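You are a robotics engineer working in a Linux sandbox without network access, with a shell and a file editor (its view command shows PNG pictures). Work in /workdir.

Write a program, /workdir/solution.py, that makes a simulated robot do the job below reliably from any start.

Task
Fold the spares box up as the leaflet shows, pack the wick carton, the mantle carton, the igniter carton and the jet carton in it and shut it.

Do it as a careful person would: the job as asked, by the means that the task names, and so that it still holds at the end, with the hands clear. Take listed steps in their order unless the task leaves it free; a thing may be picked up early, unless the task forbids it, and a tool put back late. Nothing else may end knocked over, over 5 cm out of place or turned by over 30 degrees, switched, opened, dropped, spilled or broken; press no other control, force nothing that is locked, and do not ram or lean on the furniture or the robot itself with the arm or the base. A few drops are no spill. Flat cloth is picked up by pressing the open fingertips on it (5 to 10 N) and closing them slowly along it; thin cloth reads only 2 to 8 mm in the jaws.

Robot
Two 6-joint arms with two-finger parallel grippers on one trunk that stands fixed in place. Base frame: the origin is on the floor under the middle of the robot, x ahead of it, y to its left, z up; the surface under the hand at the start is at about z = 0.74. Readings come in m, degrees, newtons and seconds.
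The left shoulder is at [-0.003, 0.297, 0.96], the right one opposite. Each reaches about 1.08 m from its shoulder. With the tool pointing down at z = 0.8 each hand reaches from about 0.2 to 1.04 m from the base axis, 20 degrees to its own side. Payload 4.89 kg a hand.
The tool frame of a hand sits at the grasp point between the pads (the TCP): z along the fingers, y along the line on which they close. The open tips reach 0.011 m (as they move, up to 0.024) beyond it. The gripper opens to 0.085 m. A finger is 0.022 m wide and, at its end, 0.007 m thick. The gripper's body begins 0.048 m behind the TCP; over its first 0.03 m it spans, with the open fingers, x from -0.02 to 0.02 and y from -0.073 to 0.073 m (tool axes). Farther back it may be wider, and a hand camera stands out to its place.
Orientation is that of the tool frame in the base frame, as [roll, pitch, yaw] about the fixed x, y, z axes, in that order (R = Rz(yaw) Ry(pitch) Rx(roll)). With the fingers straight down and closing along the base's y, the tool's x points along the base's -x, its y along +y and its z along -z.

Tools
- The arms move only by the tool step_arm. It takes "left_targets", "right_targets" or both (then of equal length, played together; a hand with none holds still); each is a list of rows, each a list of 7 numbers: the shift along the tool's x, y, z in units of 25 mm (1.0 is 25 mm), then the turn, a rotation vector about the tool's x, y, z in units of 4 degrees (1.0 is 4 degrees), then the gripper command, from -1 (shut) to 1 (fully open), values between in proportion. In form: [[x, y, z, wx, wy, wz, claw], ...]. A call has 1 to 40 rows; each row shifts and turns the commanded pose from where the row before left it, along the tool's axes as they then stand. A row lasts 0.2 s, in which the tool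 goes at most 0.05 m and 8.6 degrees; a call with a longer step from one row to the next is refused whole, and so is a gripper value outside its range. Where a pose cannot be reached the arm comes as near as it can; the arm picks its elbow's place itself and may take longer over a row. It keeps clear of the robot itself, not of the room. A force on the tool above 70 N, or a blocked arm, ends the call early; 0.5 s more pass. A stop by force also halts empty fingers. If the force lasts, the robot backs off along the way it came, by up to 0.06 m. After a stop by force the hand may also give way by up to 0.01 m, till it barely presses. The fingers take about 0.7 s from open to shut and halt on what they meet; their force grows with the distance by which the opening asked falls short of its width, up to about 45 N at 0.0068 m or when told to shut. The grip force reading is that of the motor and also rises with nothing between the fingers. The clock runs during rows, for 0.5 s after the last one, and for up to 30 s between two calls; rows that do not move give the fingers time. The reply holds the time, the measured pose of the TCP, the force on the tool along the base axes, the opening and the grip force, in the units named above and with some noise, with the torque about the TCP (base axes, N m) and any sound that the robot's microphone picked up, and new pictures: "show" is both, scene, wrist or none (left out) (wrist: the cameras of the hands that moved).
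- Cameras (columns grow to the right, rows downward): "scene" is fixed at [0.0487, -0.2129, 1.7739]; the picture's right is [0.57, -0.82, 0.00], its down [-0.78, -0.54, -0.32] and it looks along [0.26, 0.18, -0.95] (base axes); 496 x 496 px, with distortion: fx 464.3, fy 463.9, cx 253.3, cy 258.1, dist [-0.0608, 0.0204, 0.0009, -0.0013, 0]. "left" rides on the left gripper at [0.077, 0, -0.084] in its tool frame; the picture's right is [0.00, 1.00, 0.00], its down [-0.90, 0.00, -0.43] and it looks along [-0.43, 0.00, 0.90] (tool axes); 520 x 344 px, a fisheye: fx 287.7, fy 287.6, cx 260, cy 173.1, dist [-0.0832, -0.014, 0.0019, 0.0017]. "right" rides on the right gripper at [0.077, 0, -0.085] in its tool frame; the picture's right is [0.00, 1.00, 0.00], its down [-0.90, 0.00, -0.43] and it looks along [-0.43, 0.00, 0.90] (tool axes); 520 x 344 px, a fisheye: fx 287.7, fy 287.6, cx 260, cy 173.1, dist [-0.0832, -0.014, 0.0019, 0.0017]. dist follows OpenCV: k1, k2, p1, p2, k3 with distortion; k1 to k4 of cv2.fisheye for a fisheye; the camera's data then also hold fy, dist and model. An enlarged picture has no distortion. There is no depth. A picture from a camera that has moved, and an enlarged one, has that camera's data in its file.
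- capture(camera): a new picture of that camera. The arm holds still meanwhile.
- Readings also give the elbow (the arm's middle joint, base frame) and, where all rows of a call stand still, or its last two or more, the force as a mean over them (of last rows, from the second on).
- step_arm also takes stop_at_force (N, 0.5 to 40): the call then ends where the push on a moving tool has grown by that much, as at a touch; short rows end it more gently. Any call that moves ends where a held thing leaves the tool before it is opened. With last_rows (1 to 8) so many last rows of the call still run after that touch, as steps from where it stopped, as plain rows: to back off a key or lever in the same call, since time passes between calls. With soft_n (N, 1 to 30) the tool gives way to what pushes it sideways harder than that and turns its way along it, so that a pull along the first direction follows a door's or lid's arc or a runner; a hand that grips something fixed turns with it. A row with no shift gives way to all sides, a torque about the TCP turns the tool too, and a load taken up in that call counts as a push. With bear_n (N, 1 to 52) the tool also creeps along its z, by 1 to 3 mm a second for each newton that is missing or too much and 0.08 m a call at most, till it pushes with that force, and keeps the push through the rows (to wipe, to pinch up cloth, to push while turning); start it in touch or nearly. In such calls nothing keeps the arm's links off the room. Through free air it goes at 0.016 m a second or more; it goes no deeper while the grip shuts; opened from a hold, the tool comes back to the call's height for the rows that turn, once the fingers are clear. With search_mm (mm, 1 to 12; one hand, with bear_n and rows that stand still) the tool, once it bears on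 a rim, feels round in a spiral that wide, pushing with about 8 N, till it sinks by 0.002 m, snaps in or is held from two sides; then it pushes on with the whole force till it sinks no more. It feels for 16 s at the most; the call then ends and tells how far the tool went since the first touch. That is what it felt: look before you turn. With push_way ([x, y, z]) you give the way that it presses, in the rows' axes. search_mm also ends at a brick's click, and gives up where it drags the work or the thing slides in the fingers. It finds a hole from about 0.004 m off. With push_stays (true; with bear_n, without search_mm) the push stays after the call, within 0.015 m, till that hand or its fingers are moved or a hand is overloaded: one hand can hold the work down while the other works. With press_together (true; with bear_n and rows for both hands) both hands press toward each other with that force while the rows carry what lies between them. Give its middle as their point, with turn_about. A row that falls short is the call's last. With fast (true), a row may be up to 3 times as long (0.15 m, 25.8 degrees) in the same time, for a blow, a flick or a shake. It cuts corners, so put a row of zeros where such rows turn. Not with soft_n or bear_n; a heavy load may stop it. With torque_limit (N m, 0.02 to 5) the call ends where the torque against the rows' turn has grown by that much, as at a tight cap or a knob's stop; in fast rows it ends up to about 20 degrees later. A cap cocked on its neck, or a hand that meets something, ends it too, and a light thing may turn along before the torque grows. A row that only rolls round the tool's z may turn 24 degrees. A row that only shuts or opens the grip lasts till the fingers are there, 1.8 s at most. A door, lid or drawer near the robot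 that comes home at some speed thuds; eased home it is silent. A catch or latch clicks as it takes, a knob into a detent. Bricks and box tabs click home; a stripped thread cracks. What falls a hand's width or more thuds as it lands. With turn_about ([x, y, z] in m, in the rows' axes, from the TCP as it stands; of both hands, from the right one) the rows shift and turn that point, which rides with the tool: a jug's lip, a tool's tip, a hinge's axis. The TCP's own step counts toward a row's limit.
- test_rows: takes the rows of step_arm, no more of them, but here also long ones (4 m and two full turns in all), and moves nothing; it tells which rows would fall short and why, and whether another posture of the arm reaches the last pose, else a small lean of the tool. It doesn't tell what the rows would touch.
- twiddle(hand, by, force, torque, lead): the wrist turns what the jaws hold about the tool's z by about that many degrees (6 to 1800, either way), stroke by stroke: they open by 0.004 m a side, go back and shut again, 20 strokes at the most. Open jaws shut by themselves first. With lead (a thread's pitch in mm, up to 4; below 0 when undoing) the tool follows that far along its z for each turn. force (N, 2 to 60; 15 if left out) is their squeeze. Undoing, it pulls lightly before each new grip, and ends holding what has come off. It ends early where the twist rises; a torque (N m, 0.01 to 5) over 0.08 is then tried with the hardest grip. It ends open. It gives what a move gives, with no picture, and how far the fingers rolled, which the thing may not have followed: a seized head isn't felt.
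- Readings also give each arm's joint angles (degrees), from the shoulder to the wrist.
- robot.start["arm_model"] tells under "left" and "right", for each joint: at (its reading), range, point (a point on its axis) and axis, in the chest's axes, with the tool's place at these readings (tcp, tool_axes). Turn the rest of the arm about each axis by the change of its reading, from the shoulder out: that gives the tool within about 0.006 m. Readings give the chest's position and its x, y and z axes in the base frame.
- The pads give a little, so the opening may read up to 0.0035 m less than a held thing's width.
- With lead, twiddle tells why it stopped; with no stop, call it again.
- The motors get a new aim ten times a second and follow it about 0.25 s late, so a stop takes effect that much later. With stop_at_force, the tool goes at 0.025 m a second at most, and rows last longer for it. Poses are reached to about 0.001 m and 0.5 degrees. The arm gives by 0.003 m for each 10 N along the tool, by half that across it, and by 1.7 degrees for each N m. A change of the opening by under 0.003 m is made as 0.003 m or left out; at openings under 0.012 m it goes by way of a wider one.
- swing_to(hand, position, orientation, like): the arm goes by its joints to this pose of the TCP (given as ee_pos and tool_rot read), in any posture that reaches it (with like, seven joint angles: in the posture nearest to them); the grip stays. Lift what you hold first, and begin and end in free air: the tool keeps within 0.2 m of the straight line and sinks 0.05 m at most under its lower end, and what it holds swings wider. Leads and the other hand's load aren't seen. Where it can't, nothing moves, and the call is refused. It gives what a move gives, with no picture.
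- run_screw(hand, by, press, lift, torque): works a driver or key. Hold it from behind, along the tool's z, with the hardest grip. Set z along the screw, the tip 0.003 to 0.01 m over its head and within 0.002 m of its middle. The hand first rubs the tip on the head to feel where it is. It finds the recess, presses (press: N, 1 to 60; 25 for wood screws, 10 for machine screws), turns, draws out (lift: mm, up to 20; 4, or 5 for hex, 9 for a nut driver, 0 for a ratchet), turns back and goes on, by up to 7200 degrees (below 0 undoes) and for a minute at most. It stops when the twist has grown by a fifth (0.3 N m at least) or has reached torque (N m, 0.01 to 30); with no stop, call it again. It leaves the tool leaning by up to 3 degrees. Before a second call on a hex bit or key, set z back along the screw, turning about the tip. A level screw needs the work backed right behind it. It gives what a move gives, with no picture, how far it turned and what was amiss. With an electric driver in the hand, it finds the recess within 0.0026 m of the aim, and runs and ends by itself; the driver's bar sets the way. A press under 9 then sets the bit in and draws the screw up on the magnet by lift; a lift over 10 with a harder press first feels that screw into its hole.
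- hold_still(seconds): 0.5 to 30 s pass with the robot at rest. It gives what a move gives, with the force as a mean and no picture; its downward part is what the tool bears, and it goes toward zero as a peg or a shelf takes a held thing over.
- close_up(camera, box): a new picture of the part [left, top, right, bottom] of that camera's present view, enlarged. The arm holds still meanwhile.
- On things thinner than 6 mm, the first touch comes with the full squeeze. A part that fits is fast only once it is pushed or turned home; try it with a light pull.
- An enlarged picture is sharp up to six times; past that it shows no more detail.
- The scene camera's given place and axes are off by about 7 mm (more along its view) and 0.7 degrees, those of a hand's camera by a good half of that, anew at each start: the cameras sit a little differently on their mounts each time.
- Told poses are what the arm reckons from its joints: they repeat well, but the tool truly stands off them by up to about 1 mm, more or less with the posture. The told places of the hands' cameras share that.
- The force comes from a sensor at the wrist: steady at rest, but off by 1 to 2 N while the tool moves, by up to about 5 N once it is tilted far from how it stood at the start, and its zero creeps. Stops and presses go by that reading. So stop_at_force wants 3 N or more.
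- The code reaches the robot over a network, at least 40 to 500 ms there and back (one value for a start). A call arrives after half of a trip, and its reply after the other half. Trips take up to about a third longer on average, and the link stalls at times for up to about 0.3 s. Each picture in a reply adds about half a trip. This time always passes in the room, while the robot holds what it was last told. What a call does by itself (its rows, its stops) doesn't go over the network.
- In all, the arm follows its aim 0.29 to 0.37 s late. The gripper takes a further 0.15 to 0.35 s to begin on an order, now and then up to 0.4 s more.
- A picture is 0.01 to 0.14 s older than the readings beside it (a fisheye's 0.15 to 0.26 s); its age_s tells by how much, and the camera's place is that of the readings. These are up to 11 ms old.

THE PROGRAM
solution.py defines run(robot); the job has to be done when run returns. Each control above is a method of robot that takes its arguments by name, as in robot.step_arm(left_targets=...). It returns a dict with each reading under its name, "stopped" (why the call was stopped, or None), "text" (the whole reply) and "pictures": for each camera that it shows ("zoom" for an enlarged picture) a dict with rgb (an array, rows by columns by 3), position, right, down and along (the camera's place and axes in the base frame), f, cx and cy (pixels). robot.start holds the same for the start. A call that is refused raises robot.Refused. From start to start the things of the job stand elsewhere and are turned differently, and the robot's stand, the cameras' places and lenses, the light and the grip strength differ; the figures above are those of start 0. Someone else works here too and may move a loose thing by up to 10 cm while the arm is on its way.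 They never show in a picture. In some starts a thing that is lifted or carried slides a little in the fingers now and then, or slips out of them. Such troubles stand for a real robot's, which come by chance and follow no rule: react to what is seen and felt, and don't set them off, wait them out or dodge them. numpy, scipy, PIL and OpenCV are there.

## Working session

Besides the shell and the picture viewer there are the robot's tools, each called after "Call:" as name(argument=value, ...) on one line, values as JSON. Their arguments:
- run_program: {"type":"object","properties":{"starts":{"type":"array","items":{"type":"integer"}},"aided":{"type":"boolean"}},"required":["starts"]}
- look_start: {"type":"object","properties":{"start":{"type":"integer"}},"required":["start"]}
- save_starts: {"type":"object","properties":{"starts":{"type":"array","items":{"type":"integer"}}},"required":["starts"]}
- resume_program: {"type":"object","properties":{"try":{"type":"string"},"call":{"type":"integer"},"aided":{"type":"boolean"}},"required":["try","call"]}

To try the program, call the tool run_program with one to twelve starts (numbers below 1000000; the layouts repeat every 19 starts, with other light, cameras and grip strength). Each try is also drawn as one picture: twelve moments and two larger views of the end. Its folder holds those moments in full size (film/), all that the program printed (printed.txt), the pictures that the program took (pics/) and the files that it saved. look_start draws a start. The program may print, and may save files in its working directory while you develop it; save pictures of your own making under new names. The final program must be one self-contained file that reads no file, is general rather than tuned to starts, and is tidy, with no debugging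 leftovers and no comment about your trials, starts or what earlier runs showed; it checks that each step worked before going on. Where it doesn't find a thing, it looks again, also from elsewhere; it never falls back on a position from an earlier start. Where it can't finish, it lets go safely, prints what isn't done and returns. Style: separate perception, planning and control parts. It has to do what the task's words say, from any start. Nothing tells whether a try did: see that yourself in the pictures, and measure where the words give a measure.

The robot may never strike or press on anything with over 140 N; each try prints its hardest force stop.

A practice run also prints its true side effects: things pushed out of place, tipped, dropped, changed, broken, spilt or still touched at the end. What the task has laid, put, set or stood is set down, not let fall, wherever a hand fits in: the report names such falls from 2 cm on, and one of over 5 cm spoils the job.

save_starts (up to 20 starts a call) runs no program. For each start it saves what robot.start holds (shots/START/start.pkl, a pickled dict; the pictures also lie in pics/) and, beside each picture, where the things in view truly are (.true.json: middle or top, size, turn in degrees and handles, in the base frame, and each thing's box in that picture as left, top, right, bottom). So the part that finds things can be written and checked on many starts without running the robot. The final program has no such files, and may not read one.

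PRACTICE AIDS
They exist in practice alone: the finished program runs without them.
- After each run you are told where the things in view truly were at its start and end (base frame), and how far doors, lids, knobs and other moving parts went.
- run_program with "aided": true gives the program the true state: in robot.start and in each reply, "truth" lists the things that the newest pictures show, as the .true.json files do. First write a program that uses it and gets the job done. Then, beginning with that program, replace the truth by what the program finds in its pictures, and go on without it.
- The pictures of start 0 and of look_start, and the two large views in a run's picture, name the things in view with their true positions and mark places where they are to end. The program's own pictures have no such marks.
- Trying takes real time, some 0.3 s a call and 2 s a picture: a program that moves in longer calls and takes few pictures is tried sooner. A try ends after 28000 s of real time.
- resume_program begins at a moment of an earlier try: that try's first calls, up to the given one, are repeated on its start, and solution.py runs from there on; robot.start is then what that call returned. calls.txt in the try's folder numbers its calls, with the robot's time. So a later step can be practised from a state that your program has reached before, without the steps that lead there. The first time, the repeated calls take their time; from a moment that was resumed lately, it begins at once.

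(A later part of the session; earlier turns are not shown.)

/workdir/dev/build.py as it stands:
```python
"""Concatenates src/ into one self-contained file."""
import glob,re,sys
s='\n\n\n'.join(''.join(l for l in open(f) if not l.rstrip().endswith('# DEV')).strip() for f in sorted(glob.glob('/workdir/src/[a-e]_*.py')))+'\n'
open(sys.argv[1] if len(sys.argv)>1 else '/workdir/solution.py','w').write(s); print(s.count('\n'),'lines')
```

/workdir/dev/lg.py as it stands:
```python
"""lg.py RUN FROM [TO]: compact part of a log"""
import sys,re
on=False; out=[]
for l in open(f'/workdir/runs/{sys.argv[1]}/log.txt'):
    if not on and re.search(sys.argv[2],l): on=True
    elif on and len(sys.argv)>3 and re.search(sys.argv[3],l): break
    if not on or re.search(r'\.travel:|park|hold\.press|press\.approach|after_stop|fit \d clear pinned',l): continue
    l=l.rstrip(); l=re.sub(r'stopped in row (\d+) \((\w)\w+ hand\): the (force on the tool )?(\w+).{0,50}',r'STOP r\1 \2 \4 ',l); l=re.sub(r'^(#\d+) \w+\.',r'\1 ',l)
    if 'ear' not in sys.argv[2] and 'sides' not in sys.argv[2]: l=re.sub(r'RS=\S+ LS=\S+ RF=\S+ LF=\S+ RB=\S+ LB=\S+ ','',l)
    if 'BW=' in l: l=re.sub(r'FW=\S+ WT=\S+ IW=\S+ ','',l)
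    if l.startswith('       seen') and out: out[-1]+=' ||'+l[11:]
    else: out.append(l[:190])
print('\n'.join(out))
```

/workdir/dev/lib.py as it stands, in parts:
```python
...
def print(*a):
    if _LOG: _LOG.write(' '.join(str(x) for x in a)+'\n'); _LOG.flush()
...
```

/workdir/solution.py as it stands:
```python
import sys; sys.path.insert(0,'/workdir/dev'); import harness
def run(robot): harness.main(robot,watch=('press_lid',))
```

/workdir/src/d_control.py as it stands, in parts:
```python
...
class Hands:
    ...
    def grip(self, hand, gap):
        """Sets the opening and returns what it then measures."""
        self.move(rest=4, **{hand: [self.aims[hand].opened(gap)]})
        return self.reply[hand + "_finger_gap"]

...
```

Call:
run_program(starts=[1,6,11,15,17,19,21,24,26,28], aided=true)

```text
start 1: the program ran to its end; ended at 1033 s after 330 calls; force stops 0; side effects: none; picture: runs/048_start1/film.png
truly, at the start (base frame, m): spares box middle [0.446, 0.158, 0.741], turned 5.0 degrees; wick carton middle [0.553, -0.18, 0.759], turned -86.0 degrees; spares box inside top [0.446, 0.16, 0.743], turned 5.0 degrees; mantle carton middle [0.486, -0.184, 0.759], turned -86.0 degrees; igniter carton middle [0.414, -0.189, 0.759], turned -86.0 degrees; jet carton middle [0.346, -0.194, 0.759], turned -86.0 degrees; spares box right back ear middle [0.548, 0.283, 0.741], turned to 0.0 degrees (shut 90.0, open 0.0); spares box right side middle [0.558, 0.167, 0.741], turned to 0.0 degrees (shut 90.0, open 0.0); spares box back wall middle [0.437, 0.275, 0.741], turned to -0.0 degrees (shut 90.0, open 0.0); spares box right lid wing middle [0.53, 0.397, 0.741], turned to 0.0 degrees (shut 90.0, open 0.0); spares box right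 front ear middle [0.567, 0.049, 0.741], turned to 0.0 degrees (shut 90.0, open 0.0); spares box lid middle [0.428, 0.386, 0.741], turned to 0.0 degrees (shut 90.0, open 0.0); spares box front wall middle [0.455, 0.041, 0.741], turned to -0.0 degrees (shut 90.0, open 0.0); spares box wall top middle [0.457, 0.018, 0.741], turned to 0.0 degrees (shut 90.0, open 0.0); spares box left back ear middle [0.326, 0.265, 0.741], turned to 0.0 degrees (shut 90.0, open 0.0); spares box left side middle [0.335, 0.149, 0.741], turned to 0.0 degrees (shut 90.0, open 0.0)
truly, at the end (base frame, m): spares box middle [0.457, 0.163, 0.741], turned 5.0 degrees; spares box inside top [0.457, 0.164, 0.743], turned 5.0 degrees; jet carton middle [0.421, 0.113, 0.751], turned 5.0 degrees; spares box right back ear middle [0.517, 0.262, 0.762], turned to 89.8 degrees (shut 90.0, open 0.0); spares box back wall middle [0.448, 0.259, 0.762], turned to 90.5 degrees (shut 90.0, open 0.0); spares board middle [0.448, -0.187, 0.745], turned -86.0 degrees; spares box left back ear middle [0.38, 0.249, 0.762], turned to 89.8 degrees (shut 90.0, open 0.0); spares box lid middle [0.457, 0.167, 0.778], turned to 91.8 degrees (shut 90.0, open 0.0); spares box right lid wing middle [0.544, 0.173, 0.763], turned to 87.2 degrees (shut 90.0, open 0.0); spares box right side middle [0.549, 0.171, 0.762], turned to 89.3 degrees (shut 90.0, open 0.0)
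truly, parts that move: spares box right back ear turns from 90 (shut) to 0 (open) degrees: 0 at the start, -71.6 to 141.8 on the way, 89.8 at the end; spares box right side turns from 90 (shut) to 0 (open) degrees: 0 at the start, 0 to 158.4 on the way, 89.3 at the end; spares box back wall turns from 90 (shut) to 0 (open) degrees: -0 at the start, -0 to 90.6 on the way, 90.5 at the end; spares box right lid wing turns from 90 (shut) to 0 (open) degrees: 0 at the start, 0 to 96.8 on the way, 87.2 at the end; spares box right front ear turns from 90 (shut) to 0 (open) degrees: 0 at the start, -71.6 to 139.6 on the way, 89.5 at the end; spares box lid turns from 90 (shut) to 0 (open) degrees: 0 at the start, -1.7 to 91.8 on the way, 91.8 at the end; spares box front wall turns from 90 (shut) to 0 (open) degrees: -0 at the start, -0 to 91 on the way, 89.3 at the end; spares box wall top turns from 90 (shut) to 0 (open) degrees: 0 at the start, 0 to 97.6 on the way, 92 at the end

start 6: the program ran to its end; ended at 984 s after 335 calls; force stops 0; side effects: none; picture: runs/048_start6/film.png
truly, at the start (base frame, m): spares box middle [0.357, 0.179, 0.741], turned 14.0 degrees; wick carton middle [0.278, -0.15, 0.759], turned 74.0 degrees; spares box inside top [0.356, 0.181, 0.743], turned 14.0 degrees; mantle carton middle [0.342, -0.168, 0.759], turned 74.0 degrees; igniter carton middle [0.412, -0.187, 0.759], turned 74.0 degrees; jet carton middle [0.477, -0.205, 0.759], turned 75.0 degrees; spares box leaflet middle [0.681, 0.022, 0.873], turned -85.0 degrees; spares box right side middle [0.465, 0.207, 0.741], turned to 0.0 degrees (shut 90.0, open 0.0); spares box right back ear middle [0.436, 0.32, 0.741], turned to 0.0 degrees (shut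 90.0, open 0.0); spares board middle [0.379, -0.178, 0.745], turned 74.0 degrees; spares box right front ear middle [0.494, 0.092, 0.741], turned to 0.0 degrees (shut 90.0, open 0.0); spares box right lid wing middle [0.398, 0.429, 0.741], turned to 0.0 degrees (shut 90.0, open 0.0)
truly, at the end (base frame, m): spares box middle [0.39, 0.152, 0.741], turned -3.0 degrees; wick carton middle [0.395, 0.218, 0.751], turned -3.0 degrees; spares box inside top [0.39, 0.153, 0.743], turned -3.0 degrees; spares box right back ear middle [0.464, 0.241, 0.762], turned to 89.9 degrees (shut 90.0, open 0.0); spares board middle [0.379, -0.178, 0.745], turned 74.0 degrees; spares box back wall middle [0.395, 0.248, 0.762], turned to 90.5 degrees (shut 90.0, open 0.0); spares box left back ear middle [0.327, 0.248, 0.762], turned to 89.9 degrees (shut 90.0, open 0.0)
truly, parts that move: spares box right side turns from 90 (shut) to 0 (open) degrees: 0 at the start, 0 to 158.9 on the way, 89.2 at the end; spares box right back ear turns from 90 (shut) to 0 (open) degrees: 0 at the start, -73.4 to 134.1 on the way, 89.9 at the end; spares box right front ear turns from 90 (shut) to 0 (open) degrees: 0 at the start, -73.5 to 136.9 on the way, 89.5 at the end; spares box right lid wing turns from 90 (shut) to 0 (open) degrees: 0 at the start, 0 to 98.3 on the way, 87.2 at the end; spares box lid turns from 90 (shut) to 0 (open) degrees: 0 at the start, -1.6 to 91.7 on the way, 91.7 at the end; spares box lid flap turns from 90 (shut) to 0 (open) degrees: 0 at the start, 0 to 172 on the way, 100.7 at the end; spares box back wall turns from 90 (shut) to 0 (open) degrees: -0 at the start, -0.4 to 90.6 on the way, 90.5 at the end; spares box inner wall turns from 90 (shut) to 0 (open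) degrees: 0 at the start, 0 to 110 on the way, 93.1 at the end

start 11: the program ran to its end; ended at 1030 s after 367 calls; force stops 0; side effects: none; picture: runs/048_start11/film.png
truly, at the start (base frame, m): spares box middle [0.368, 0.261, 0.741], turned 16.0 degrees; wick carton middle [0.383, -0.035, 0.759], turned -2.0 degrees; spares box inside top [0.368, 0.262, 0.743], turned 16.0 degrees; mantle carton middle [0.38, -0.102, 0.759], turned -2.0 degrees; igniter carton middle [0.378, -0.174, 0.759], turned -2.0 degrees; jet carton middle [0.376, -0.242, 0.759], turned -2.0 degrees; spares board middle [0.379, -0.14, 0.745], turned -2.0 degrees; spares box leaflet middle [0.656, 0.062, 0.873], turned -93.0 degrees; spares box right side middle [0.476, 0.291, 0.741], turned to 0.0 degrees (shut 90.0, open 0.0); spares box right front ear middle [0.508, 0.177, 0.741], turned to 0.0 degrees (shut 90.0, open 0.0); spares box right back ear middle [0.443, 0.403, 0.741], turned to 0.0 degrees (shut 90.0, open 0.0); spares box inner wall middle [0.413, 0.103, 0.741], turned to 0.0 degrees (shut 90.0, open 0.0); spares box front wall middle [0.4, 0.148, 0.741], turned to -0.0 degrees (shut 90.0, open 0.0); spares box wall top middle [0.407, 0.125, 0.741], turned to 0.0 degrees (shut 90.0, open 0.0); spares box back wall middle [0.336, 0.373, 0.741], turned to -0.0 degrees (shut 90.0, open 0.0)
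truly, at the end (base frame, m): spares box middle [0.411, 0.218, 0.741], turned 7.0 degrees; spares box inside top [0.411, 0.219, 0.743], turned 7.0 degrees; jet carton middle [0.377, 0.167, 0.751], turned 7.0 degrees; spares box right back ear middle [0.467, 0.319, 0.762], turned to 89.8 degrees (shut 90.0, open 0.0); spares box back wall middle [0.399, 0.314, 0.762], turned to 90.4 degrees (shut 90.0, open 0.0); spares box right lid wing middle [0.498, 0.231, 0.763], turned to 87.2 degrees (shut 90.0, open 0.0); spares box right side middle [0.502, 0.229, 0.762], turned to 89.2 degrees (shut 90.0, open 0.0); spares box left back ear middle [0.331, 0.302, 0.762], turned to 89.8 degrees (shut 90.0, open 0.0); spares box lid middle [0.41, 0.222, 0.778], turned to 91.8 degrees (shut 90.0, open 0.0); spares board middle [0.379, -0.14, 0.745], turned -2.0 degrees
truly, parts that move: spares box right side turns from 90 (shut) to 0 (open) degrees: 0 at the start, 0 to 159.6 on the way, 89.2 at the end; spares box right front ear turns from 90 (shut) to 0 (open) degrees: 0 at the start, -75.4 to 142.3 on the way, 89.5 at the end; spares box right back ear turns from 90 (shut) to 0 (open) degrees: 0 at the start, -75.4 to 138.5 on the way, 89.8 at the end; spares box inner wall turns from 90 (shut) to 0 (open) degrees: 0 at the start, 0 to 108.6 on the way, 89.1 at the end; spares box front wall turns from 90 (shut) to 0 (open) degrees: -0 at the start, -0 to 91.1 on the way, 89.3 at the end; spares box wall top turns from 90 (shut) to 0 (open) degrees: 0 at the start, 0 to 98.1 on the way, 89.9 at the end; spares box back wall turns from 90 (shut) to 0 (open) degrees: -0 at the start, -0.4 to 90.4 on the way, 90.4 at the end; spares box right lid wing turns from 90 (shut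) to 0 (open) degrees: 0 at the start, 0 to 101.5 on the way, 87.2 at the end
Trouble with 'pack the igniter carton': the right hand met something on its way

start 15: the program ran to its end; ended at 952 s after 340 calls; force stops 0; side effects: none; picture: runs/048_start15/film.png
truly, at the start (base frame, m): spares box middle [0.425, 0.214, 0.741], turned -20.0 degrees; wick carton middle [0.484, -0.293, 0.759], turned -147.0 degrees; spares box inside top [0.425, 0.215, 0.743], turned -20.0 degrees; mantle carton middle [0.447, -0.237, 0.759], turned -147.0 degrees; igniter carton middle [0.408, -0.176, 0.759], turned -147.0 degrees; jet carton middle [0.371, -0.119, 0.759], turned -147.0 degrees; spares box right side middle [0.53, 0.176, 0.741], turned to 0.0 degrees (shut 90.0, open 0.0); spares box right back ear middle [0.569, 0.286, 0.741], turned to 0.0 degrees (shut 90.0, open 0.0); spares box right front ear middle [0.49, 0.065, 0.741], turned to 0.0 degrees (shut 90.0, open 0.0); spares box back wall middle [0.464, 0.324, 0.741], turned to -0.0 degrees (shut 90.0, open 0.0); spares box front wall middle [0.385, 0.104, 0.741], turned to -0.0 degrees (shut 90.0, open 0.0); spares box wall top middle [0.377, 0.081, 0.741], turned to 0.0 degrees (shut 90.0, open 0.0); spares box leaflet middle [0.723, -0.005, 0.873], turned -98.0 degrees; spares box inner wall middle [0.37, 0.06, 0.741], turned to 0.0 degrees (shut 90.0, open 0.0); spares box left side middle [0.319, 0.252, 0.741], turned to 0.0 degrees (shut 90.0, open 0.0); spares box right lid wing middle [0.599, 0.398, 0.741], turned to 0.0 degrees (shut 90.0, open 0.0)
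truly, at the end (base frame, m): spares box middle [0.441, 0.189, 0.741], turned 5.0 degrees; spares box inside top [0.441, 0.191, 0.743], turned 5.0 degrees; spares box right back ear middle [0.502, 0.287, 0.762], turned to 89.8 degrees (shut 90.0, open 0.0); spares box back wall middle [0.434, 0.285, 0.762], turned to 90.4 degrees (shut 90.0, open 0.0); spares board middle [0.427, -0.205, 0.745], turned -147.0 degrees; spares box left back ear middle [0.365, 0.276, 0.762], turned to 89.8 degrees (shut 90.0, open 0.0); spares box right lid wing middle [0.529, 0.198, 0.763], turned to 87.2 degrees (shut 90.0, open 0.0); spares box lid middle [0.441, 0.194, 0.778], turned to 91.8 degrees (shut 90.0, open 0.0); spares box right side middle [0.533, 0.196, 0.762], turned to 89.2 degrees (shut 90.0, open 0.0)
truly, parts that move: spares box right side turns from 90 (shut) to 0 (open) degrees: 0 at the start, 0 to 158.9 on the way, 89.2 at the end; spares box right back ear turns from 90 (shut) to 0 (open) degrees: 0 at the start, -73.3 to 137.6 on the way, 89.8 at the end; spares box right front ear turns from 90 (shut) to 0 (open) degrees: 0 at the start, -73.3 to 142.3 on the way, 89.5 at the end; spares box back wall turns from 90 (shut) to 0 (open) degrees: -0 at the start, -0.1 to 90.4 on the way, 90.4 at the end; spares box front wall turns from 90 (shut) to 0 (open) degrees: -0 at the start, -0 to 90.9 on the way, 89.3 at the end; spares box wall top turns from 90 (shut) to 0 (open) degrees: 0 at the start, 0 to 97.7 on the way, 89.3 at the end; spares box inner wall turns from 90 (shut) to 0 (open) degrees: 0 at the start, 0 to 108.5 on the way, 89.7 at the end; spares box left side turns from 90 (shut) to 0 (open) degrees: 0 at the start, 0 to 159.1 on the way,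 89.2 at the end

start 17: the program ran to its end; ended at 956 s after 340 calls; force stops 0; side effects: none; picture: runs/048_start17/film.png
truly, at the start (base frame, m): spares box middle [0.426, 0.137, 0.741], turned 31.0 degrees; wick carton middle [0.456, -0.367, 0.759], turned -151.0 degrees; spares box inside top [0.426, 0.138, 0.743], turned 31.0 degrees; mantle carton middle [0.424, -0.309, 0.759], turned -151.0 degrees; igniter carton middle [0.389, -0.246, 0.759], turned -151.0 degrees; jet carton middle [0.356, -0.186, 0.759], turned -151.0 degrees; spares box inner wall middle [0.51, -0.004, 0.741], turned to 0.0 degrees (shut 90.0, open 0.0); spares box leaflet middle [0.756, -0.079, 0.873], turned -107.0 degrees; spares box wall top middle [0.498, 0.016, 0.741], turned to 0.0 degrees (shut 90.0, open 0.0); spares box front wall middle [0.486, 0.036, 0.741], turned to -0.0 degrees (shut 90.0, open 0.0); spares box right front ear middle [0.583, 0.092, 0.741], turned to 0.0 degrees (shut 90.0, open 0.0); spares board middle [0.405, -0.276, 0.745], turned -151.0 degrees; spares box left front ear middle [0.39, -0.022, 0.741], turned to 0.0 degrees (shut 90.0, open 0.0); spares box right side middle [0.523, 0.194, 0.741], turned to 0.0 degrees (shut 90.0, open 0.0); spares box left side middle [0.33, 0.08, 0.741], turned to 0.0 degrees (shut 90.0, open 0.0); spares box back wall middle [0.367, 0.238, 0.741], turned to -0.0 degrees (shut 90.0, open 0.0)
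truly, at the end (base frame, m): spares box middle [0.494, 0.127, 0.741], turned 4.0 degrees; wick carton middle [0.49, 0.194, 0.751], turned -177.0 degrees; spares box inside top [0.494, 0.129, 0.743], turned 4.0 degrees; spares board middle [0.405, -0.276, 0.745], turned -151.0 degrees; spares box right back ear middle [0.556, 0.225, 0.762], turned to 89.8 degrees (shut 90.0, open 0.0); spares box back wall middle [0.488, 0.223, 0.762], turned to 90.4 degrees (shut 90.0, open 0.0); spares box left back ear middle [0.419, 0.216, 0.762], turned to 89.8 degrees (shut 90.0, open 0.0)
truly, parts that move: spares box inner wall turns from 90 (shut) to 0 (open) degrees: 0 at the start, 0 to 109.6 on the way, 87.1 at the end; spares box wall top turns from 90 (shut) to 0 (open) degrees: 0 at the start, 0 to 97.8 on the way, 91.9 at the end; spares box front wall turns from 90 (shut) to 0 (open) degrees: -0 at the start, -0 to 90.9 on the way, 89.3 at the end; spares box right front ear turns from 90 (shut) to 0 (open) degrees: 0 at the start, -75 to 138.6 on the way, 89.5 at the end; spares box left front ear turns from 90 (shut) to 0 (open) degrees: 0 at the start, -77.2 to 141.6 on the way, 89.5 at the end; spares box right side turns from 90 (shut) to 0 (open) degrees: 0 at the start, 0 to 159.4 on the way, 89.3 at the end; spares box left side turns from 90 (shut) to 0 (open) degrees: 0 at the start, 0 to 160.1 on the way, 89.2 at the end; spares box back wall turns from 90 (shut) to 0 (open) degrees: -0 at the start, -0.2 to 90.4 on the way, 90.4 at the end

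start 19: the program ran to its end; ended at 955 s after 323 calls; force stops 0; side effects: none; picture: runs/048_start19/film.png
truly, at the start (base frame, m): spares box middle [0.351, 0.099, 0.741], turned 11.0 degrees; wick carton middle [0.452, -0.342, 0.759], turned -138.0 degrees; spares box inside top [0.35, 0.101, 0.743], turned 11.0 degrees; mantle carton middle [0.407, -0.293, 0.759], turned -138.0 degrees; igniter carton middle [0.359, -0.24, 0.759], turned -138.0 degrees; jet carton middle [0.313, -0.19, 0.759], turned -138.0 degrees; spares board middle [0.381, -0.265, 0.745], turned -138.0 degrees; spares box leaflet middle [0.688, -0.096, 0.873], turned -79.0 degrees; spares box right front ear middle [0.483, 0.004, 0.741], turned to 0.0 degrees (shut 90.0, open 0.0); spares box right side middle [0.461, 0.12, 0.741], turned to 0.0 degrees (shut 90.0, open 0.0); spares box front wall middle [0.372, -0.016, 0.741], turned to -0.0 degrees (shut 90.0, open 0.0); spares box wall top middle [0.377, -0.039, 0.741], turned to 0.0 degrees (shut 90.0, open 0.0); spares box inner wall middle [0.381, -0.062, 0.741], turned to 0.0 degrees (shut 90.0, open 0.0); spares box right back ear middle [0.439, 0.234, 0.741], turned to 0.0 degrees (shut 90.0, open 0.0); spares box back wall middle [0.329, 0.214, 0.741], turned to -0.0 degrees (shut 90.0, open 0.0); spares box left front ear middle [0.263, -0.038, 0.741], turned to 0.0 degrees (shut 90.0, open 0.0)
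truly, at the end (base frame, m): spares box middle [0.408, 0.136, 0.741], turned -1.0 degrees; wick carton middle [0.41, 0.202, 0.751], turned 179.0 degrees; spares box inside top [0.408, 0.137, 0.743], turned -1.0 degrees; mantle carton middle [0.41, 0.146, 0.751], turned 179.0 degrees; jet carton middle [0.367, 0.091, 0.751], turned 179.0 degrees; spares board middle [0.381, -0.265, 0.745], turned -138.0 degrees; spares box right back ear middle [0.479, 0.227, 0.762], turned to 89.8 degrees (shut 90.0, open 0.0); spares box back wall middle [0.411, 0.232, 0.762], turned to 90.5 degrees (shut 90.0, open 0.0); spares box left back ear middle [0.342, 0.231, 0.762], turned to 89.8 degrees (shut 90.0, open 0.0); spares box leaflet middle [0.688, -0.096, 0.873], turned -79.0 degrees
truly, parts that move: spares box right front ear turns from 90 (shut) to 0 (open) degrees: 0 at the start, -74.6 to 143.9 on the way, 89.5 at the end; spares box right side turns from 90 (shut) to 0 (open) degrees: 0 at the start, 0 to 159.3 on the way, 89.2 at the end; spares box front wall turns from 90 (shut) to 0 (open) degrees: -0 at the start, -0 to 90.7 on the way, 89.3 at the end; spares box wall top turns from 90 (shut) to 0 (open) degrees: 0 at the start, 0 to 98 on the way, 91 at the end; spares box inner wall turns from 90 (shut) to 0 (open) degrees: 0 at the start, 0 to 109 on the way, 88 at the end; spares box right back ear turns from 90 (shut) to 0 (open) degrees: 0 at the start, -74.6 to 139.8 on the way, 89.8 at the end; spares box back wall turns from 90 (shut) to 0 (open) degrees: -0 at the start, -0 to 90.5 on the way, 90.5 at the end; spares box left front ear turns from 90 (shut) to 0 (open) degrees: 0 at the start, -78.6 to 142.1 on the way, 89.5 at the end

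start 21: the program ran to its end; ended at 911 s after 323 calls; force stops 0; side effects: none; picture: runs/048_start21/film.png
truly, at the start (base frame, m): spares box middle [0.402, 0.132, 0.741], turned -20.0 degrees; wick carton middle [0.544, -0.187, 0.759], turned -82.0 degrees; spares box inside top [0.403, 0.133, 0.743], turned -20.0 degrees; mantle carton middle [0.478, -0.197, 0.759], turned -82.0 degrees; igniter carton middle [0.406, -0.207, 0.759], turned -82.0 degrees; jet carton middle [0.339, -0.217, 0.759], turned -82.0 degrees; spares box right side middle [0.507, 0.093, 0.741], turned to 0.0 degrees (shut 90.0, open 0.0); spares box leaflet middle [0.743, -0.185, 0.873], turned -87.0 degrees; spares box right back ear middle [0.547, 0.203, 0.741], turned to 0.0 degrees (shut 90.0, open 0.0); spares box right front ear middle [0.467, -0.018, 0.741], turned to 0.0 degrees (shut 90.0, open 0.0); spares box back wall middle [0.442, 0.242, 0.741], turned to -0.0 degrees (shut 90.0, open 0.0); spares box front wall middle [0.362, 0.022, 0.741], turned to -0.0 degrees (shut 90.0, open 0.0); spares box right lid wing middle [0.578, 0.314, 0.741], turned to 0.0 degrees (shut 90.0, open 0.0); spares box wall top middle [0.354, 0.0, 0.741], turned to 0.0 degrees (shut 90.0, open 0.0); spares box inner wall middle [0.346, -0.022, 0.741], turned to 0.0 degrees (shut 90.0, open 0.0); spares box lid middle [0.481, 0.347, 0.741], turned to 0.0 degrees (shut 90.0, open 0.0)
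truly, at the end (base frame, m): spares box middle [0.394, 0.132, 0.741], turned -6.0 degrees; spares box inside top [0.394, 0.134, 0.743], turned -6.0 degrees; spares board middle [0.44, -0.203, 0.745], turned -82.0 degrees; spares box right back ear middle [0.472, 0.218, 0.762], turned to 89.8 degrees (shut 90.0, open 0.0); spares box back wall middle [0.404, 0.228, 0.762], turned to 90.5 degrees (shut 90.0, open 0.0); spares box leaflet middle [0.743, -0.185, 0.873], turned -87.0 degrees; spares box left back ear middle [0.336, 0.232, 0.762], turned to 89.8 degrees (shut 90.0, open 0.0)
truly, parts that move: spares box right side turns from 90 (shut) to 0 (open) degrees: 0 at the start, 0 to 158.7 on the way, 89.2 at the end; spares box right back ear turns from 90 (shut) to 0 (open) degrees: 0 at the start, -72.5 to 139.6 on the way, 89.8 at the end; spares box right front ear turns from 90 (shut) to 0 (open) degrees: 0 at the start, -72.5 to 140.7 on the way, 89.5 at the end; spares box back wall turns from 90 (shut) to 0 (open) degrees: -0 at the start, -0 to 90.5 on the way, 90.5 at the end; spares box front wall turns from 90 (shut) to 0 (open) degrees: -0 at the start, -0 to 90.9 on the way, 89.3 at the end; spares box right lid wing turns from 90 (shut) to 0 (open) degrees: 0 at the start, 0 to 98.6 on the way, 87.2 at the end; spares box wall top turns from 90 (shut) to 0 (open) degrees: 0 at the start, 0 to 97.7 on the way, 88.6 at the end; spares box inner wall turns from 90 (shut) to 0 (open) degrees: 0 at the start, 0 to 109.6 on the way, 90.4 at the end
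Trouble with 'pack the igniter carton': the igniter carton was not caught between the fingers

start 24: the program ran to its end; ended at 1093 s after 345 calls; force stops 0; side effects: none; picture: runs/048_start24/film.png
truly, at the start (base frame, m): spares box middle [0.385, 0.24, 0.741], turned 20.0 degrees; wick carton middle [0.343, -0.141, 0.759], turned 66.0 degrees; spares box inside top [0.385, 0.241, 0.743], turned 20.0 degrees; mantle carton middle [0.405, -0.168, 0.759], turned 66.0 degrees; igniter carton middle [0.471, -0.197, 0.759], turned 66.0 degrees; jet carton middle [0.533, -0.224, 0.759], turned 66.0 degrees; spares box right front ear middle [0.531, 0.167, 0.741], turned to 0.0 degrees (shut 90.0, open 0.0); spares box right side middle [0.49, 0.278, 0.741], turned to 0.0 degrees (shut 90.0, open 0.0); spares box front wall middle [0.426, 0.13, 0.741], turned to -0.0 degrees (shut 90.0, open 0.0); spares box wall top middle [0.434, 0.108, 0.741], turned to 0.0 degrees (shut 90.0, open 0.0); spares box inner wall middle [0.442, 0.086, 0.741], turned to 0.0 degrees (shut 90.0, open 0.0); spares board middle [0.439, -0.183, 0.745], turned 66.0 degrees; spares box leaflet middle [0.774, 0.021, 0.873], turned -84.0 degrees; spares box right back ear middle [0.45, 0.387, 0.741], turned to 0.0 degrees (shut 90.0, open 0.0); spares box left front ear middle [0.321, 0.09, 0.741], turned to 0.0 degrees (shut 90.0, open 0.0); spares box left side middle [0.28, 0.201, 0.741], turned to 0.0 degrees (shut 90.0, open 0.0)
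truly, at the end (base frame, m): spares box middle [0.491, 0.203, 0.741], turned 12.0 degrees; spares box inside top [0.49, 0.205, 0.743], turned 12.0 degrees; spares box right back ear middle [0.538, 0.309, 0.762], turned to 89.8 degrees (shut 90.0, open 0.0); spares box back wall middle [0.47, 0.298, 0.762], turned to 90.4 degrees (shut 90.0, open 0.0); spares box left back ear middle [0.404, 0.28, 0.762], turned to 89.8 degrees (shut 90.0, open 0.0); spares board middle [0.439, -0.183, 0.745], turned 66.0 degrees; spares box lid middle [0.49, 0.208, 0.778], turned to 91.8 degrees (shut 90.0, open 0.0); spares box right lid wing middle [0.576, 0.224, 0.763], turned to 87.2 degrees (shut 90.0, open 0.0); spares box right side middle [0.58, 0.222, 0.762], turned to 89.2 degrees (shut 90.0, open 0.0); spares box left lid wing middle [0.404, 0.187, 0.763], turned to 87.2 degrees (shut 90.0, open 0.0)
truly, parts that move: spares box right front ear turns from 90 (shut) to 0 (open) degrees: 0 at the start, -75.2 to 143.7 on the way, 89.5 at the end; spares box right side turns from 90 (shut) to 0 (open) degrees: 0 at the start, 0 to 159.5 on the way, 89.2 at the end; spares box front wall turns from 90 (shut) to 0 (open) degrees: -0 at the start, -0 to 90.8 on the way, 89.3 at the end; spares box wall top turns from 90 (shut) to 0 (open) degrees: 0 at the start, 0 to 97.6 on the way, 90.8 at the end; spares box inner wall turns from 90 (shut) to 0 (open) degrees: 0 at the start, 0 to 109.2 on the way, 88.2 at the end; spares box right back ear turns from 90 (shut) to 0 (open) degrees: 0 at the start, -75.2 to 138.3 on the way, 89.8 at the end; spares box left front ear turns from 90 (shut) to 0 (open) degrees: 0 at the start, -74.7 to 141.2 on the way, 89.5 at the end;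 spares box left side turns from 90 (shut) to 0 (open) degrees: 0 at the start, 0 to 159.3 on the way, 89.2 at the end

start 26: the program ran to its end; ended at 1076 s after 371 calls; force stops 0; side effects: none; picture: runs/048_start26/film.png
truly, at the start (base frame, m): spares box middle [0.522, 0.207, 0.741], turned 17.0 degrees; wick carton middle [0.575, -0.334, 0.759], turned 180.0 degrees; spares box inside top [0.521, 0.208, 0.743], turned 17.0 degrees; mantle carton middle [0.575, -0.267, 0.759], turned 180.0 degrees; igniter carton middle [0.575, -0.195, 0.759], turned 180.0 degrees; jet carton middle [0.576, -0.127, 0.759], turned 180.0 degrees; spares box right side middle [0.629, 0.239, 0.741], turned to 0.0 degrees (shut 90.0, open 0.0); spares box front wall middle [0.556, 0.095, 0.741], turned to -0.0 degrees (shut 90.0, open 0.0); spares box right front ear middle [0.663, 0.126, 0.741], turned to 0.0 degrees (shut 90.0, open 0.0); spares box wall top middle [0.563, 0.072, 0.741], turned to 0.0 degrees (shut 90.0, open 0.0); spares board middle [0.575, -0.229, 0.745], turned 180.0 degrees; spares box inner wall middle [0.569, 0.05, 0.741], turned to 0.0 degrees (shut 90.0, open 0.0); spares box right back ear middle [0.595, 0.35, 0.741], turned to 0.0 degrees (shut 90.0, open 0.0); spares box back wall middle [0.488, 0.319, 0.741], turned to -0.0 degrees (shut 90.0, open 0.0); spares box left side middle [0.415, 0.174, 0.741], turned to 0.0 degrees (shut 90.0, open 0.0); spares box left front ear middle [0.449, 0.061, 0.741], turned to 0.0 degrees (shut 90.0, open 0.0)
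truly, at the end (base frame, m): spares box middle [0.528, 0.19, 0.741], turned 12.0 degrees; spares box inside top [0.528, 0.192, 0.743], turned 12.0 degrees; spares box right back ear middle [0.575, 0.296, 0.762], turned to 89.9 degrees (shut 90.0, open 0.0); spares box back wall middle [0.508, 0.284, 0.762], turned to 90.5 degrees (shut 90.0, open 0.0); spares board middle [0.575, -0.229, 0.745], turned 180.0 degrees; spares box left back ear middle [0.441, 0.266, 0.762], turned to 89.9 degrees (shut 90.0, open 0.0); spares box lid middle [0.527, 0.195, 0.778], turned to 91.7 degrees (shut 90.0, open 0.0); spares box right lid wing middle [0.614, 0.211, 0.763], turned to 87.2 degrees (shut 90.0, open 0.0); spares box right side middle [0.618, 0.21, 0.762], turned to 89.2 degrees (shut 90.0, open 0.0); spares box left lid wing middle [0.442, 0.173, 0.763], turned to 87.2 degrees (shut 90.0, open 0.0)
truly, parts that move: spares box right side turns from 90 (shut) to 0 (open) degrees: 0 at the start, 0 to 159.3 on the way, 89.2 at the end; spares box front wall turns from 90 (shut) to 0 (open) degrees: -0 at the start, -0 to 90.9 on the way, 89.3 at the end; spares box right front ear turns from 90 (shut) to 0 (open) degrees: 0 at the start, -75.2 to 141.8 on the way, 89.5 at the end; spares box wall top turns from 90 (shut) to 0 (open) degrees: 0 at the start, 0 to 97.7 on the way, 91.3 at the end; spares box inner wall turns from 90 (shut) to 0 (open) degrees: 0 at the start, 0 to 109.1 on the way, 87.7 at the end; spares box right back ear turns from 90 (shut) to 0 (open) degrees: 0 at the start, -75.1 to 139.1 on the way, 89.9 at the end; spares box back wall turns from 90 (shut) to 0 (open) degrees: -0 at the start, -0.4 to 90.6 on the way, 90.5 at the end; spares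 box left side turns from 90 (shut) to 0 (open) degrees: 0 at the start, 0 to 159.9 on the way, 89.2 at the end
Trouble with 'fold the wings and the flap': the panel's edge slipped off the finger
Trouble with 'pack the mantle carton': the mantle carton was not caught between the fingers

start 28: the program ran to its end; ended at 1083 s after 352 calls; force stops 0; side effects: none; picture: runs/048_start28/film.png
truly, at the start (base frame, m): spares box middle [0.436, 0.252, 0.741], turned -31.0 degrees; wick carton middle [0.404, -0.269, 0.759], turned -175.0 degrees; spares box inside top [0.437, 0.254, 0.743], turned -31.0 degrees; mantle carton middle [0.398, -0.202, 0.759], turned -175.0 degrees; igniter carton middle [0.391, -0.13, 0.759], turned -175.0 degrees; jet carton middle [0.385, -0.063, 0.759], turned -175.0 degrees; spares box leaflet middle [0.744, 0.13, 0.873], turned -88.0 degrees; spares box right side middle [0.532, 0.194, 0.741], turned to 0.0 degrees (shut 90.0, open 0.0); spares box right front ear middle [0.47, 0.093, 0.741], turned to 0.0 degrees (shut 90.0, open 0.0); spares board middle [0.394, -0.164, 0.745], turned -175.0 degrees; spares box right back ear middle [0.592, 0.293, 0.741], turned to 0.0 degrees (shut 90.0, open 0.0); spares box front wall middle [0.375, 0.152, 0.741], turned to -0.0 degrees (shut 90.0, open 0.0); spares box wall top middle [0.363, 0.132, 0.741], turned to 0.0 degrees (shut 90.0, open 0.0); spares box inner wall middle [0.351, 0.112, 0.741], turned to 0.0 degrees (shut 90.0, open 0.0); spares box back wall middle [0.497, 0.352, 0.741], turned to -0.0 degrees (shut 90.0, open 0.0); spares box left side middle [0.341, 0.311, 0.741], turned to 0.0 degrees (shut 90.0, open 0.0)
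truly, at the end (base frame, m): spares box middle [0.474, 0.214, 0.741], turned 9.0 degrees; wick carton middle [0.462, 0.28, 0.751], turned -171.0 degrees; spares box inside top [0.474, 0.215, 0.743], turned 9.0 degrees; mantle carton middle [0.471, 0.225, 0.751], turned -171.0 degrees; igniter carton middle [0.519, 0.172, 0.751], turned -170.0 degrees; jet carton middle [0.439, 0.163, 0.751], turned -171.0 degrees; spares box right back ear middle [0.527, 0.317, 0.762], turned to 89.8 degrees (shut 90.0, open 0.0); spares box back wall middle [0.459, 0.309, 0.762], turned to 90.4 degrees (shut 90.0, open 0.0); spares box left back ear middle [0.391, 0.295, 0.762], turned to 89.8 degrees (shut 90.0, open 0.0); spares box lid middle [0.473, 0.218, 0.778], turned to 91.8 degrees (shut 90.0, open 0.0); spares box right lid wing middle [0.56, 0.23, 0.763], turned to 87.2 degrees (shut 90.0, open 0.0); spares box right side middle [0.565, 0.228, 0.762], turned to 89.3 degrees (shut 90.0, open 0.0); spares board middle [0.394, -0.164, 0.745], turned -175.0 degrees; spares box left lid wing middle [0.387, 0.202, 0.763], turned to 87.2 degrees (shut 90.0, open 0.0); spares box left side middle [0.383, 0.199, 0.762], turned to 89.2 degrees (shut 90.0, open 0.0)
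truly, parts that move: spares box right side turns from 90 (shut) to 0 (open) degrees: 0 at the start, 0 to 158.7 on the way, 89.3 at the end; spares box right front ear turns from 90 (shut) to 0 (open) degrees: 0 at the start, -72.6 to 142.7 on the way, 89.5 at the end; spares box right back ear turns from 90 (shut) to 0 (open) degrees: 0 at the start, -72.5 to 139.8 on the way, 89.8 at the end; spares box front wall turns from 90 (shut) to 0 (open) degrees: -0 at the start, -0 to 91 on the way, 89.3 at the end; spares box wall top turns from 90 (shut) to 0 (open) degrees: 0 at the start, 0 to 97.5 on the way, 91.7 at the end; spares box inner wall turns from 90 (shut) to 0 (open) degrees: 0 at the start, 0 to 108.6 on the way, 87.3 at the end; spares box back wall turns from 90 (shut) to 0 (open) degrees: -0 at the start, -0.5 to 90.4 on the way, 90.4 at the end; spares box left side turns from 90 (shut) to 0 (open) degrees: 0 at the start, 0 to 159.4 on the way, 89.2 at the end
```

```bash
cd /workdir
cp -r src /tmp/src_048; mkdir -p backup; python dev/build.py backup/solution_048.py; for k in 1 6 11 15 17 19 21 24 26 28; do echo "$k $(grep 'print [0-9]' runs/048_start$k/log.txt | sed -E 's/.*(BW=[0-9]+ LID=[0-9]+).*(print [0-9]+ [0-9.]+) moved (\S+) ERR (\S+).*/\1 \2 moved \3 ERR \4/') $(awk '/=== pack the wick/,/=== shut/' runs/048_start$k/log.txt | grep -E 'grasp.grip' | sed -E 's/.* g=(\S+).*/\1/' | tr '\n' ' ')"; done; python dev/lg.py 048_start11 'pack the ign' 'pack the jet' | cut -c1-150 | head -9;  python dev/lg.py 048_start21 'pack the ign' 'pack the jet' | cut -c1-150 | head -11; python dev/lg.py 048_start26 'pack the man' 'pack the ign' | cut -c1-150 | head -11; python dev/lg.py 048_start19 'tuck_wings:4' | cut -c1-180 | tail -8
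```

```text
2079 lines
1 BW=90 LID=92 print 92 0.96 moved (1.6,12.5,-0.5) ERR (-0.6,-1.1,-0.3) 25.6/12 33.2/0 25.6/14 32.8/0 25.6/18 43.6/15 31.6/16 35.6/17 
6 BW=90 LID=92 print 92 0.89 moved (-0.5,11.3,-1.5) ERR (-2.0,0.1,-0.2) 25.6/21 43.2/17 31.3/20 35.6/19 
11 BW=90 LID=91 print 91 0.95 moved (2.5,3.1,-1.9) ERR (-0.8,0.7,-0.6) 25.6/11 33.1/0 25.6/14 32.8/0 25.6/15 43.2/14 57.2/17 35.6/17 
15 BW=90 LID=92 print 92 0.95 moved (-0.7,10.5,-2.2) ERR (-2.0,-1.3,-0.1) 25.6/13 33.2/0 25.6/12 32.8/0 25.6/15 43.2/15 31.2/15 35.6/15 
17 BW=90 LID=92 print 92 0.96 moved (4.6,4.6,-3.0) ERR (-1.5,-0.3,-0.3) 25.5/12 33.3/0 25.5/15 43.1/13 51.5/0 43.1/14 51.5/0 43.1/17 31.1/17 35.6/18 
19 BW=90 LID=93 print 93 0.89 moved (3.3,10.9,-0.3) ERR (-1.2,-0.0,0.3) 25.5/15 43.1/16 31.2/20 35.6/16 
21 BW=90 LID=93 print 93 0.94 moved (4.0,6.0,-3.2) ERR (-1.1,0.9,-0.2) 25.7/12 33.1/0 25.7/15 43.2/15 26.4/0 39.1/0 57.1/15 35.5/18 
24 BW=90 LID=92 print 92 0.95 moved (0.1,10.7,-0.7) ERR (-0.7,0.6,-0.1) 25.7/21 43.2/16 31.2/18 35.5/18 
26 BW=90 LID=93 print 93 0.95 moved (2.5,12.3,-1.7) ERR (-1.3,-0.5,0.2) 25.5/13 32.7/0 25.5/15 38.4/0 51.6/0 55.2/12 63.6/0 55.2/15 31.2/16 35.1/20 
28 BW=90 LID=93 print 93 0.94 moved (3.2,6.1,-3.2) ERR (-0.9,0.9,-0.0) 25.5/16 43.2/14 51.5/0 43.2/16 31.7/18 35.6/18 
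=== pack the igniter carton (call 303, clock 857, real 1290)
     CARTON igniter (-88.6,-378.9) top 0.028 score 0.33 white 1.00 moved (3.6,-4.0,1.9) ERR (-0.5,0.8,-0.6)
   TRANSFER right span 0.032 open 0.052 spot (36.0,-48.0)
     CLOSE igniter True score 0.32 white 1.00 moved (0.2,0.3,0.3) ERR (-0.3,1.1,-0.3)
#308 approach:116 R[5] p=(-89.0,-378.9,48.1) F=(0.8,-0.8,0.9) g=52.4/0 STOP r3 r changed 
!!! Trouble with 'pack the igniter carton': the right hand met something on its way @ ['pack:402', 'pick_up:424', 'approach:118']
#309 lift_off:141 R[6] p=(-89.7,-378.8,99.8) F=(0.0,0.3,-0.8) g=52.4/0
     SEEN (0.4079,0.2148,8.5) BW=29 LID=1 FL=102 LW=50 RW=56 moved (0.0,0.0,-0.2) ERR (-1.5,0.5,-0.6) RW:51
     CARTON igniter (-50.6,-340.9) top 0.028 score 0.31 white 1.00 moved (3.1,-2.1,0.4) ERR (-0.6,1.1,-0.8)
=== pack the igniter carton (call 257, clock 735, real 1129)
     CARTON igniter (34.3,-332.8) top 0.028 score 0.32 white 1.00 moved (6.3,-0.3,-0.5) ERR (-0.2,0.5,0.6)
   TRANSFER right span 0.032 open 0.052 spot (36.0,-48.0)
     CLOSE igniter True score 0.34 white 1.00 moved (0.3,0.2,0.1) ERR (0.2,0.7,0.8)
#262 approach:116 R[5] p=(33.8,-332.9,35.4) F=(0.6,-0.8,-0.3) g=52.3/0
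#263 grip:97 R[5] p=(33.8,-332.9,35.5) F=(0.8,-1.3,-0.2) g=26.4/0
#264 grip:97 R[5] p=(33.8,-332.9,35.5) F=(0.7,-1.1,-0.5) g=39.1/0
!!! Trouble with 'pack the igniter carton': the igniter carton was not caught between the fingers @ ['pack:402', 'pick_up:426']
#265 lift_off:141 R[6] p=(33.8,-332.1,99.5) F=(0.5,-1.1,-0.9) g=39.1/0
     SEEN (0.3882,0.1276,-3.0) BW=29 LID=-2 FL=104 LW=48 RW=55 moved (-0.4,0.3,-0.2) ERR (-0.8,1.1,-0.2) FL:100 LW:52 RW:51
     CARTON igniter (128.6,-333.6) top 0.028 score 0.33 white 1.00 moved (-6.7,-1.7,0.3) ERR (-0.8,0.3,0.3)
=== pack the mantle carton (call 285, clock 844, real 1301)
     CARTON mantle (-66.5,-442.7) top 0.028 score 0.36 white 0.89 moved (1.3,-1.3,-0.4) ERR (0.5,0.3,-0.1)
   TRANSFER right span 0.044 open 0.064 spot (0.0,11.0)
     CLOSE mantle True score 0.34 white 0.91 moved (0.1,0.2,0.1) ERR (0.4,0.1,-0.0)
#290 approach:116 R[5] p=(-66.4,-443.2,33.6) F=(-0.1,-0.7,0.2) g=64.5/0
#291 grip:97 R[5] p=(-66.6,-443.3,34.0) F=(0.0,-0.6,2.6) g=38.4/0
#292 grip:97 R[5] p=(-66.7,-443.3,33.1) F=(0.3,-0.4,0.2) g=51.6/0
!!! Trouble with 'pack the mantle carton': the mantle carton was not caught between the fingers @ ['pack:402', 'pick_up:426']
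#293 lift_off:141 R[7] p=(-67.0,-443.2,99.8) F=(-0.1,-0.5,-0.5) g=51.6/0
     fit 1 clear LOOSE
     SEEN (0.5281,0.1775,14.9) BW=30 LID=-2 FL=108 LW=51 RW=53 moved (0.2,-0.5,0.4) ERR (0.1,0.6,0.4) FL:101 RW:50
#311 tuck_wings:468 L[17] p=(60.1,-54.2,139.3) F=(5.7,-2.1,3.6) g=73.7/5 R[17] p=(-98.0,-46.1,121.7) F=(-7.7,0.3,-1.6) g=0.0/31
#312 tuck_wings:468 L[10] p=(73.4,-53.5,137.1) F=(-2.4,-1.8,2.0) g=71.9/2 R[10] p=(-112.5,-47.0,122.8) F=(0.0,0.0,-1.1) g=0.0/31 STOP r5 l held 
#313 tuck_wings:468 L[6] p=(87.7,-53.0,137.5) F=(-1.9,-1.2,0.3) g=71.9/0 R[6] p=(-125.3,-47.5,122.5) F=(0.7,-0.2,-1.0) g=0.0/31
#314 tuck_wings:471 R[9] p=(-35.5,6.2,175.1) F=(-0.3,-1.0,-1.2) g=0.0/31
#315 press_lid:476 R[15] p=(-35.6,-33.1,63.4) F=(-0.2,-1.0,1.0) g=0.0/33 STOP r14 r changed  || (0.4079,0.1354,-1.5) BW=90 LID=92 FL=101 LW=87 RW=87
#318 lift_off:141 R[11] p=(-35.6,-33.8,253.3) F=(0.0,-0.5,-1.5) g=0.0/31 || (0.4080,0.1355,-1.6) BW=90 LID=92 FL=101 LW=87 RW=87
     SEEN (0.4068,0.1355,-1.3) BW=90 LID=93 FL=103 LW=87 RW=87 print 94 0.88 print 93 0.89 print 93 0.89 print 93 0.89 moved (3.3,10.9,-0.3) ERR (-1.2,-0.0,0.3) LB:90
=== end (call 323, clock 955, real 1495)
```

```bash
cd /workdir; python dev/lg.py 048_start26 'fold the wings' 'lower the tray' | cut -c1-150 | grep -B12 -A16 '!!!'; python - <<'E'
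import cv2
im=cv2.imread('/workdir/runs/048_start26/film.png'); print(im.shape); cv2.imwrite('/workdir/v/m.png',cv2.resize(im,None,fx=.8,fy=.8,interpolation=cv2.INTER_AREA))
E
```

```text
=== fold the wings and the flap (call 180, clock 571, real 871)
   WAY 0 room 26
#189 lift_off:141 L[7] p=(-0.1,279.2,99.4) F=(-0.1,0.5,0.0) g=0.0/22 |rF=(-3.9,-4.4,36.1)
     SEEN (0.5404,0.1847,8.6) BW=31 moved (0.0,0.2,0.1) ERR (0.7,0.0,0.3)
#193 lever_up:169 L[2] p=(-139.0,238.8,52.3) F=(-1.3,-0.3,0.7) g=30.3/0 |rF=(-3.8,-4.5,36.0)
#194 approach:116 L[3] p=(-139.5,238.6,25.0) F=(-0.9,0.1,0.9) g=30.3/0 |rF=(-3.6,-4.1,35.7)
#195 lever_up:172 L[4] p=(-138.5,238.2,23.6) F=(-3.8,-1.8,9.6) g=30.9/0 |rF=(-3.5,-3.9,35.5)
#196 lever_up:176 L[5] p=(-130.9,238.4,24.5) F=(-7.4,-0.1,2.0) g=30.3/0 |rF=(-3.5,-4.2,35.5)
#197 lever_up:176 L[3] p=(-130.1,237.6,24.5) F=(-13.2,-2.6,5.7) g=30.9/1 |rF=(-3.0,-3.7,35.3)
#198 lever_up:176 L[3] p=(-129.8,237.6,24.7) F=(-18.6,-3.6,8.2) g=30.9/0 |rF=(-2.5,-3.4,35.1)
#199 lever_up:183 L[28] p=(-113.1,244.4,45.8) F=(-1.0,-0.2,0.0) g=30.3/0 |rF=(2.5,-2.2,34.1)
!!! Trouble with 'fold the wings and the flap': the panel's edge slipped off the finger @ ['fold_lid_panels:366', 'crease:262', 'lever_up:184']
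#200 lift_off:141 L[6] p=(-112.4,243.9,99.7) F=(-1.7,-0.3,-0.4) g=30.3/0 |rF=(2.6,-2.2,34.0)
     fit 1 UNCLEAR pinned
     fit 2 UNCLEAR pinned
     SEEN (0.5383,0.1839,7.1) BW=29 moved (-2.2,-0.5,-1.5) ERR (-0.6,0.5,0.1)
   WAY 0 room 28
#208 lever_up:169 L[2] p=(-138.6,239.1,52.3) F=(-1.0,0.5,0.7) g=30.0/0 |rF=(1.9,-2.4,34.5)
#209 approach:116 L[3] p=(-138.4,239.5,24.8) F=(-0.4,-0.2,0.0) g=30.0/0 |rF=(2.4,-2.0,33.8)
#210 lever_up:172 L[4] p=(-138.1,238.6,23.4) F=(-2.0,-0.1,9.2) g=30.0/0 |rF=(2.6,-1.8,33.8)
#211 lever_up:176 L[5] p=(-130.6,238.4,24.3) F=(-5.0,-0.1,-0.8) g=29.7/0 |rF=(2.5,-2.1,34.1)
#212 lever_up:176 L[3] p=(-130.4,237.9,24.4) F=(-13.1,-0.7,2.2) g=29.7/0 |rF=(2.9,-1.6,33.7)
#213 lever_up:176 L[3] p=(-130.4,237.9,24.4) F=(-13.4,-1.1,1.8) g=29.7/0 |rF=(3.1,-1.8,33.9)
#214 lever_up:176 L[3] p=(-130.2,237.8,24.3) F=(-16.1,-2.3,3.3) g=30.0/0 |rF=(3.0,-1.4,33.7)
#215 lever_up:183 L[28] p=(-117.3,243.5,46.7) F=(-12.1,-2.6,3.0) g=29.7/0 |rF=(5.3,-0.5,33.3)
#216 crease:265 L[12] p=(-97.1,239.0,47.3) F=(-8.8,-0.7,1.3) g=30.0/0 |rF=(4.9,-0.7,33.7)
#218 crease:267 L[10] p=(-111.2,238.9,102.9) F=(-1.1,0.2,-0.4) g=30.0/0 |rF=(4.7,-1.2,33.7)
     SEEN (0.5381,0.1836,6.6) BW=31 LW=52 moved (-2.9,-0.3,-0.5) ERR (-0.1,0.4,0.1)
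(1000, 1280, 3)
```

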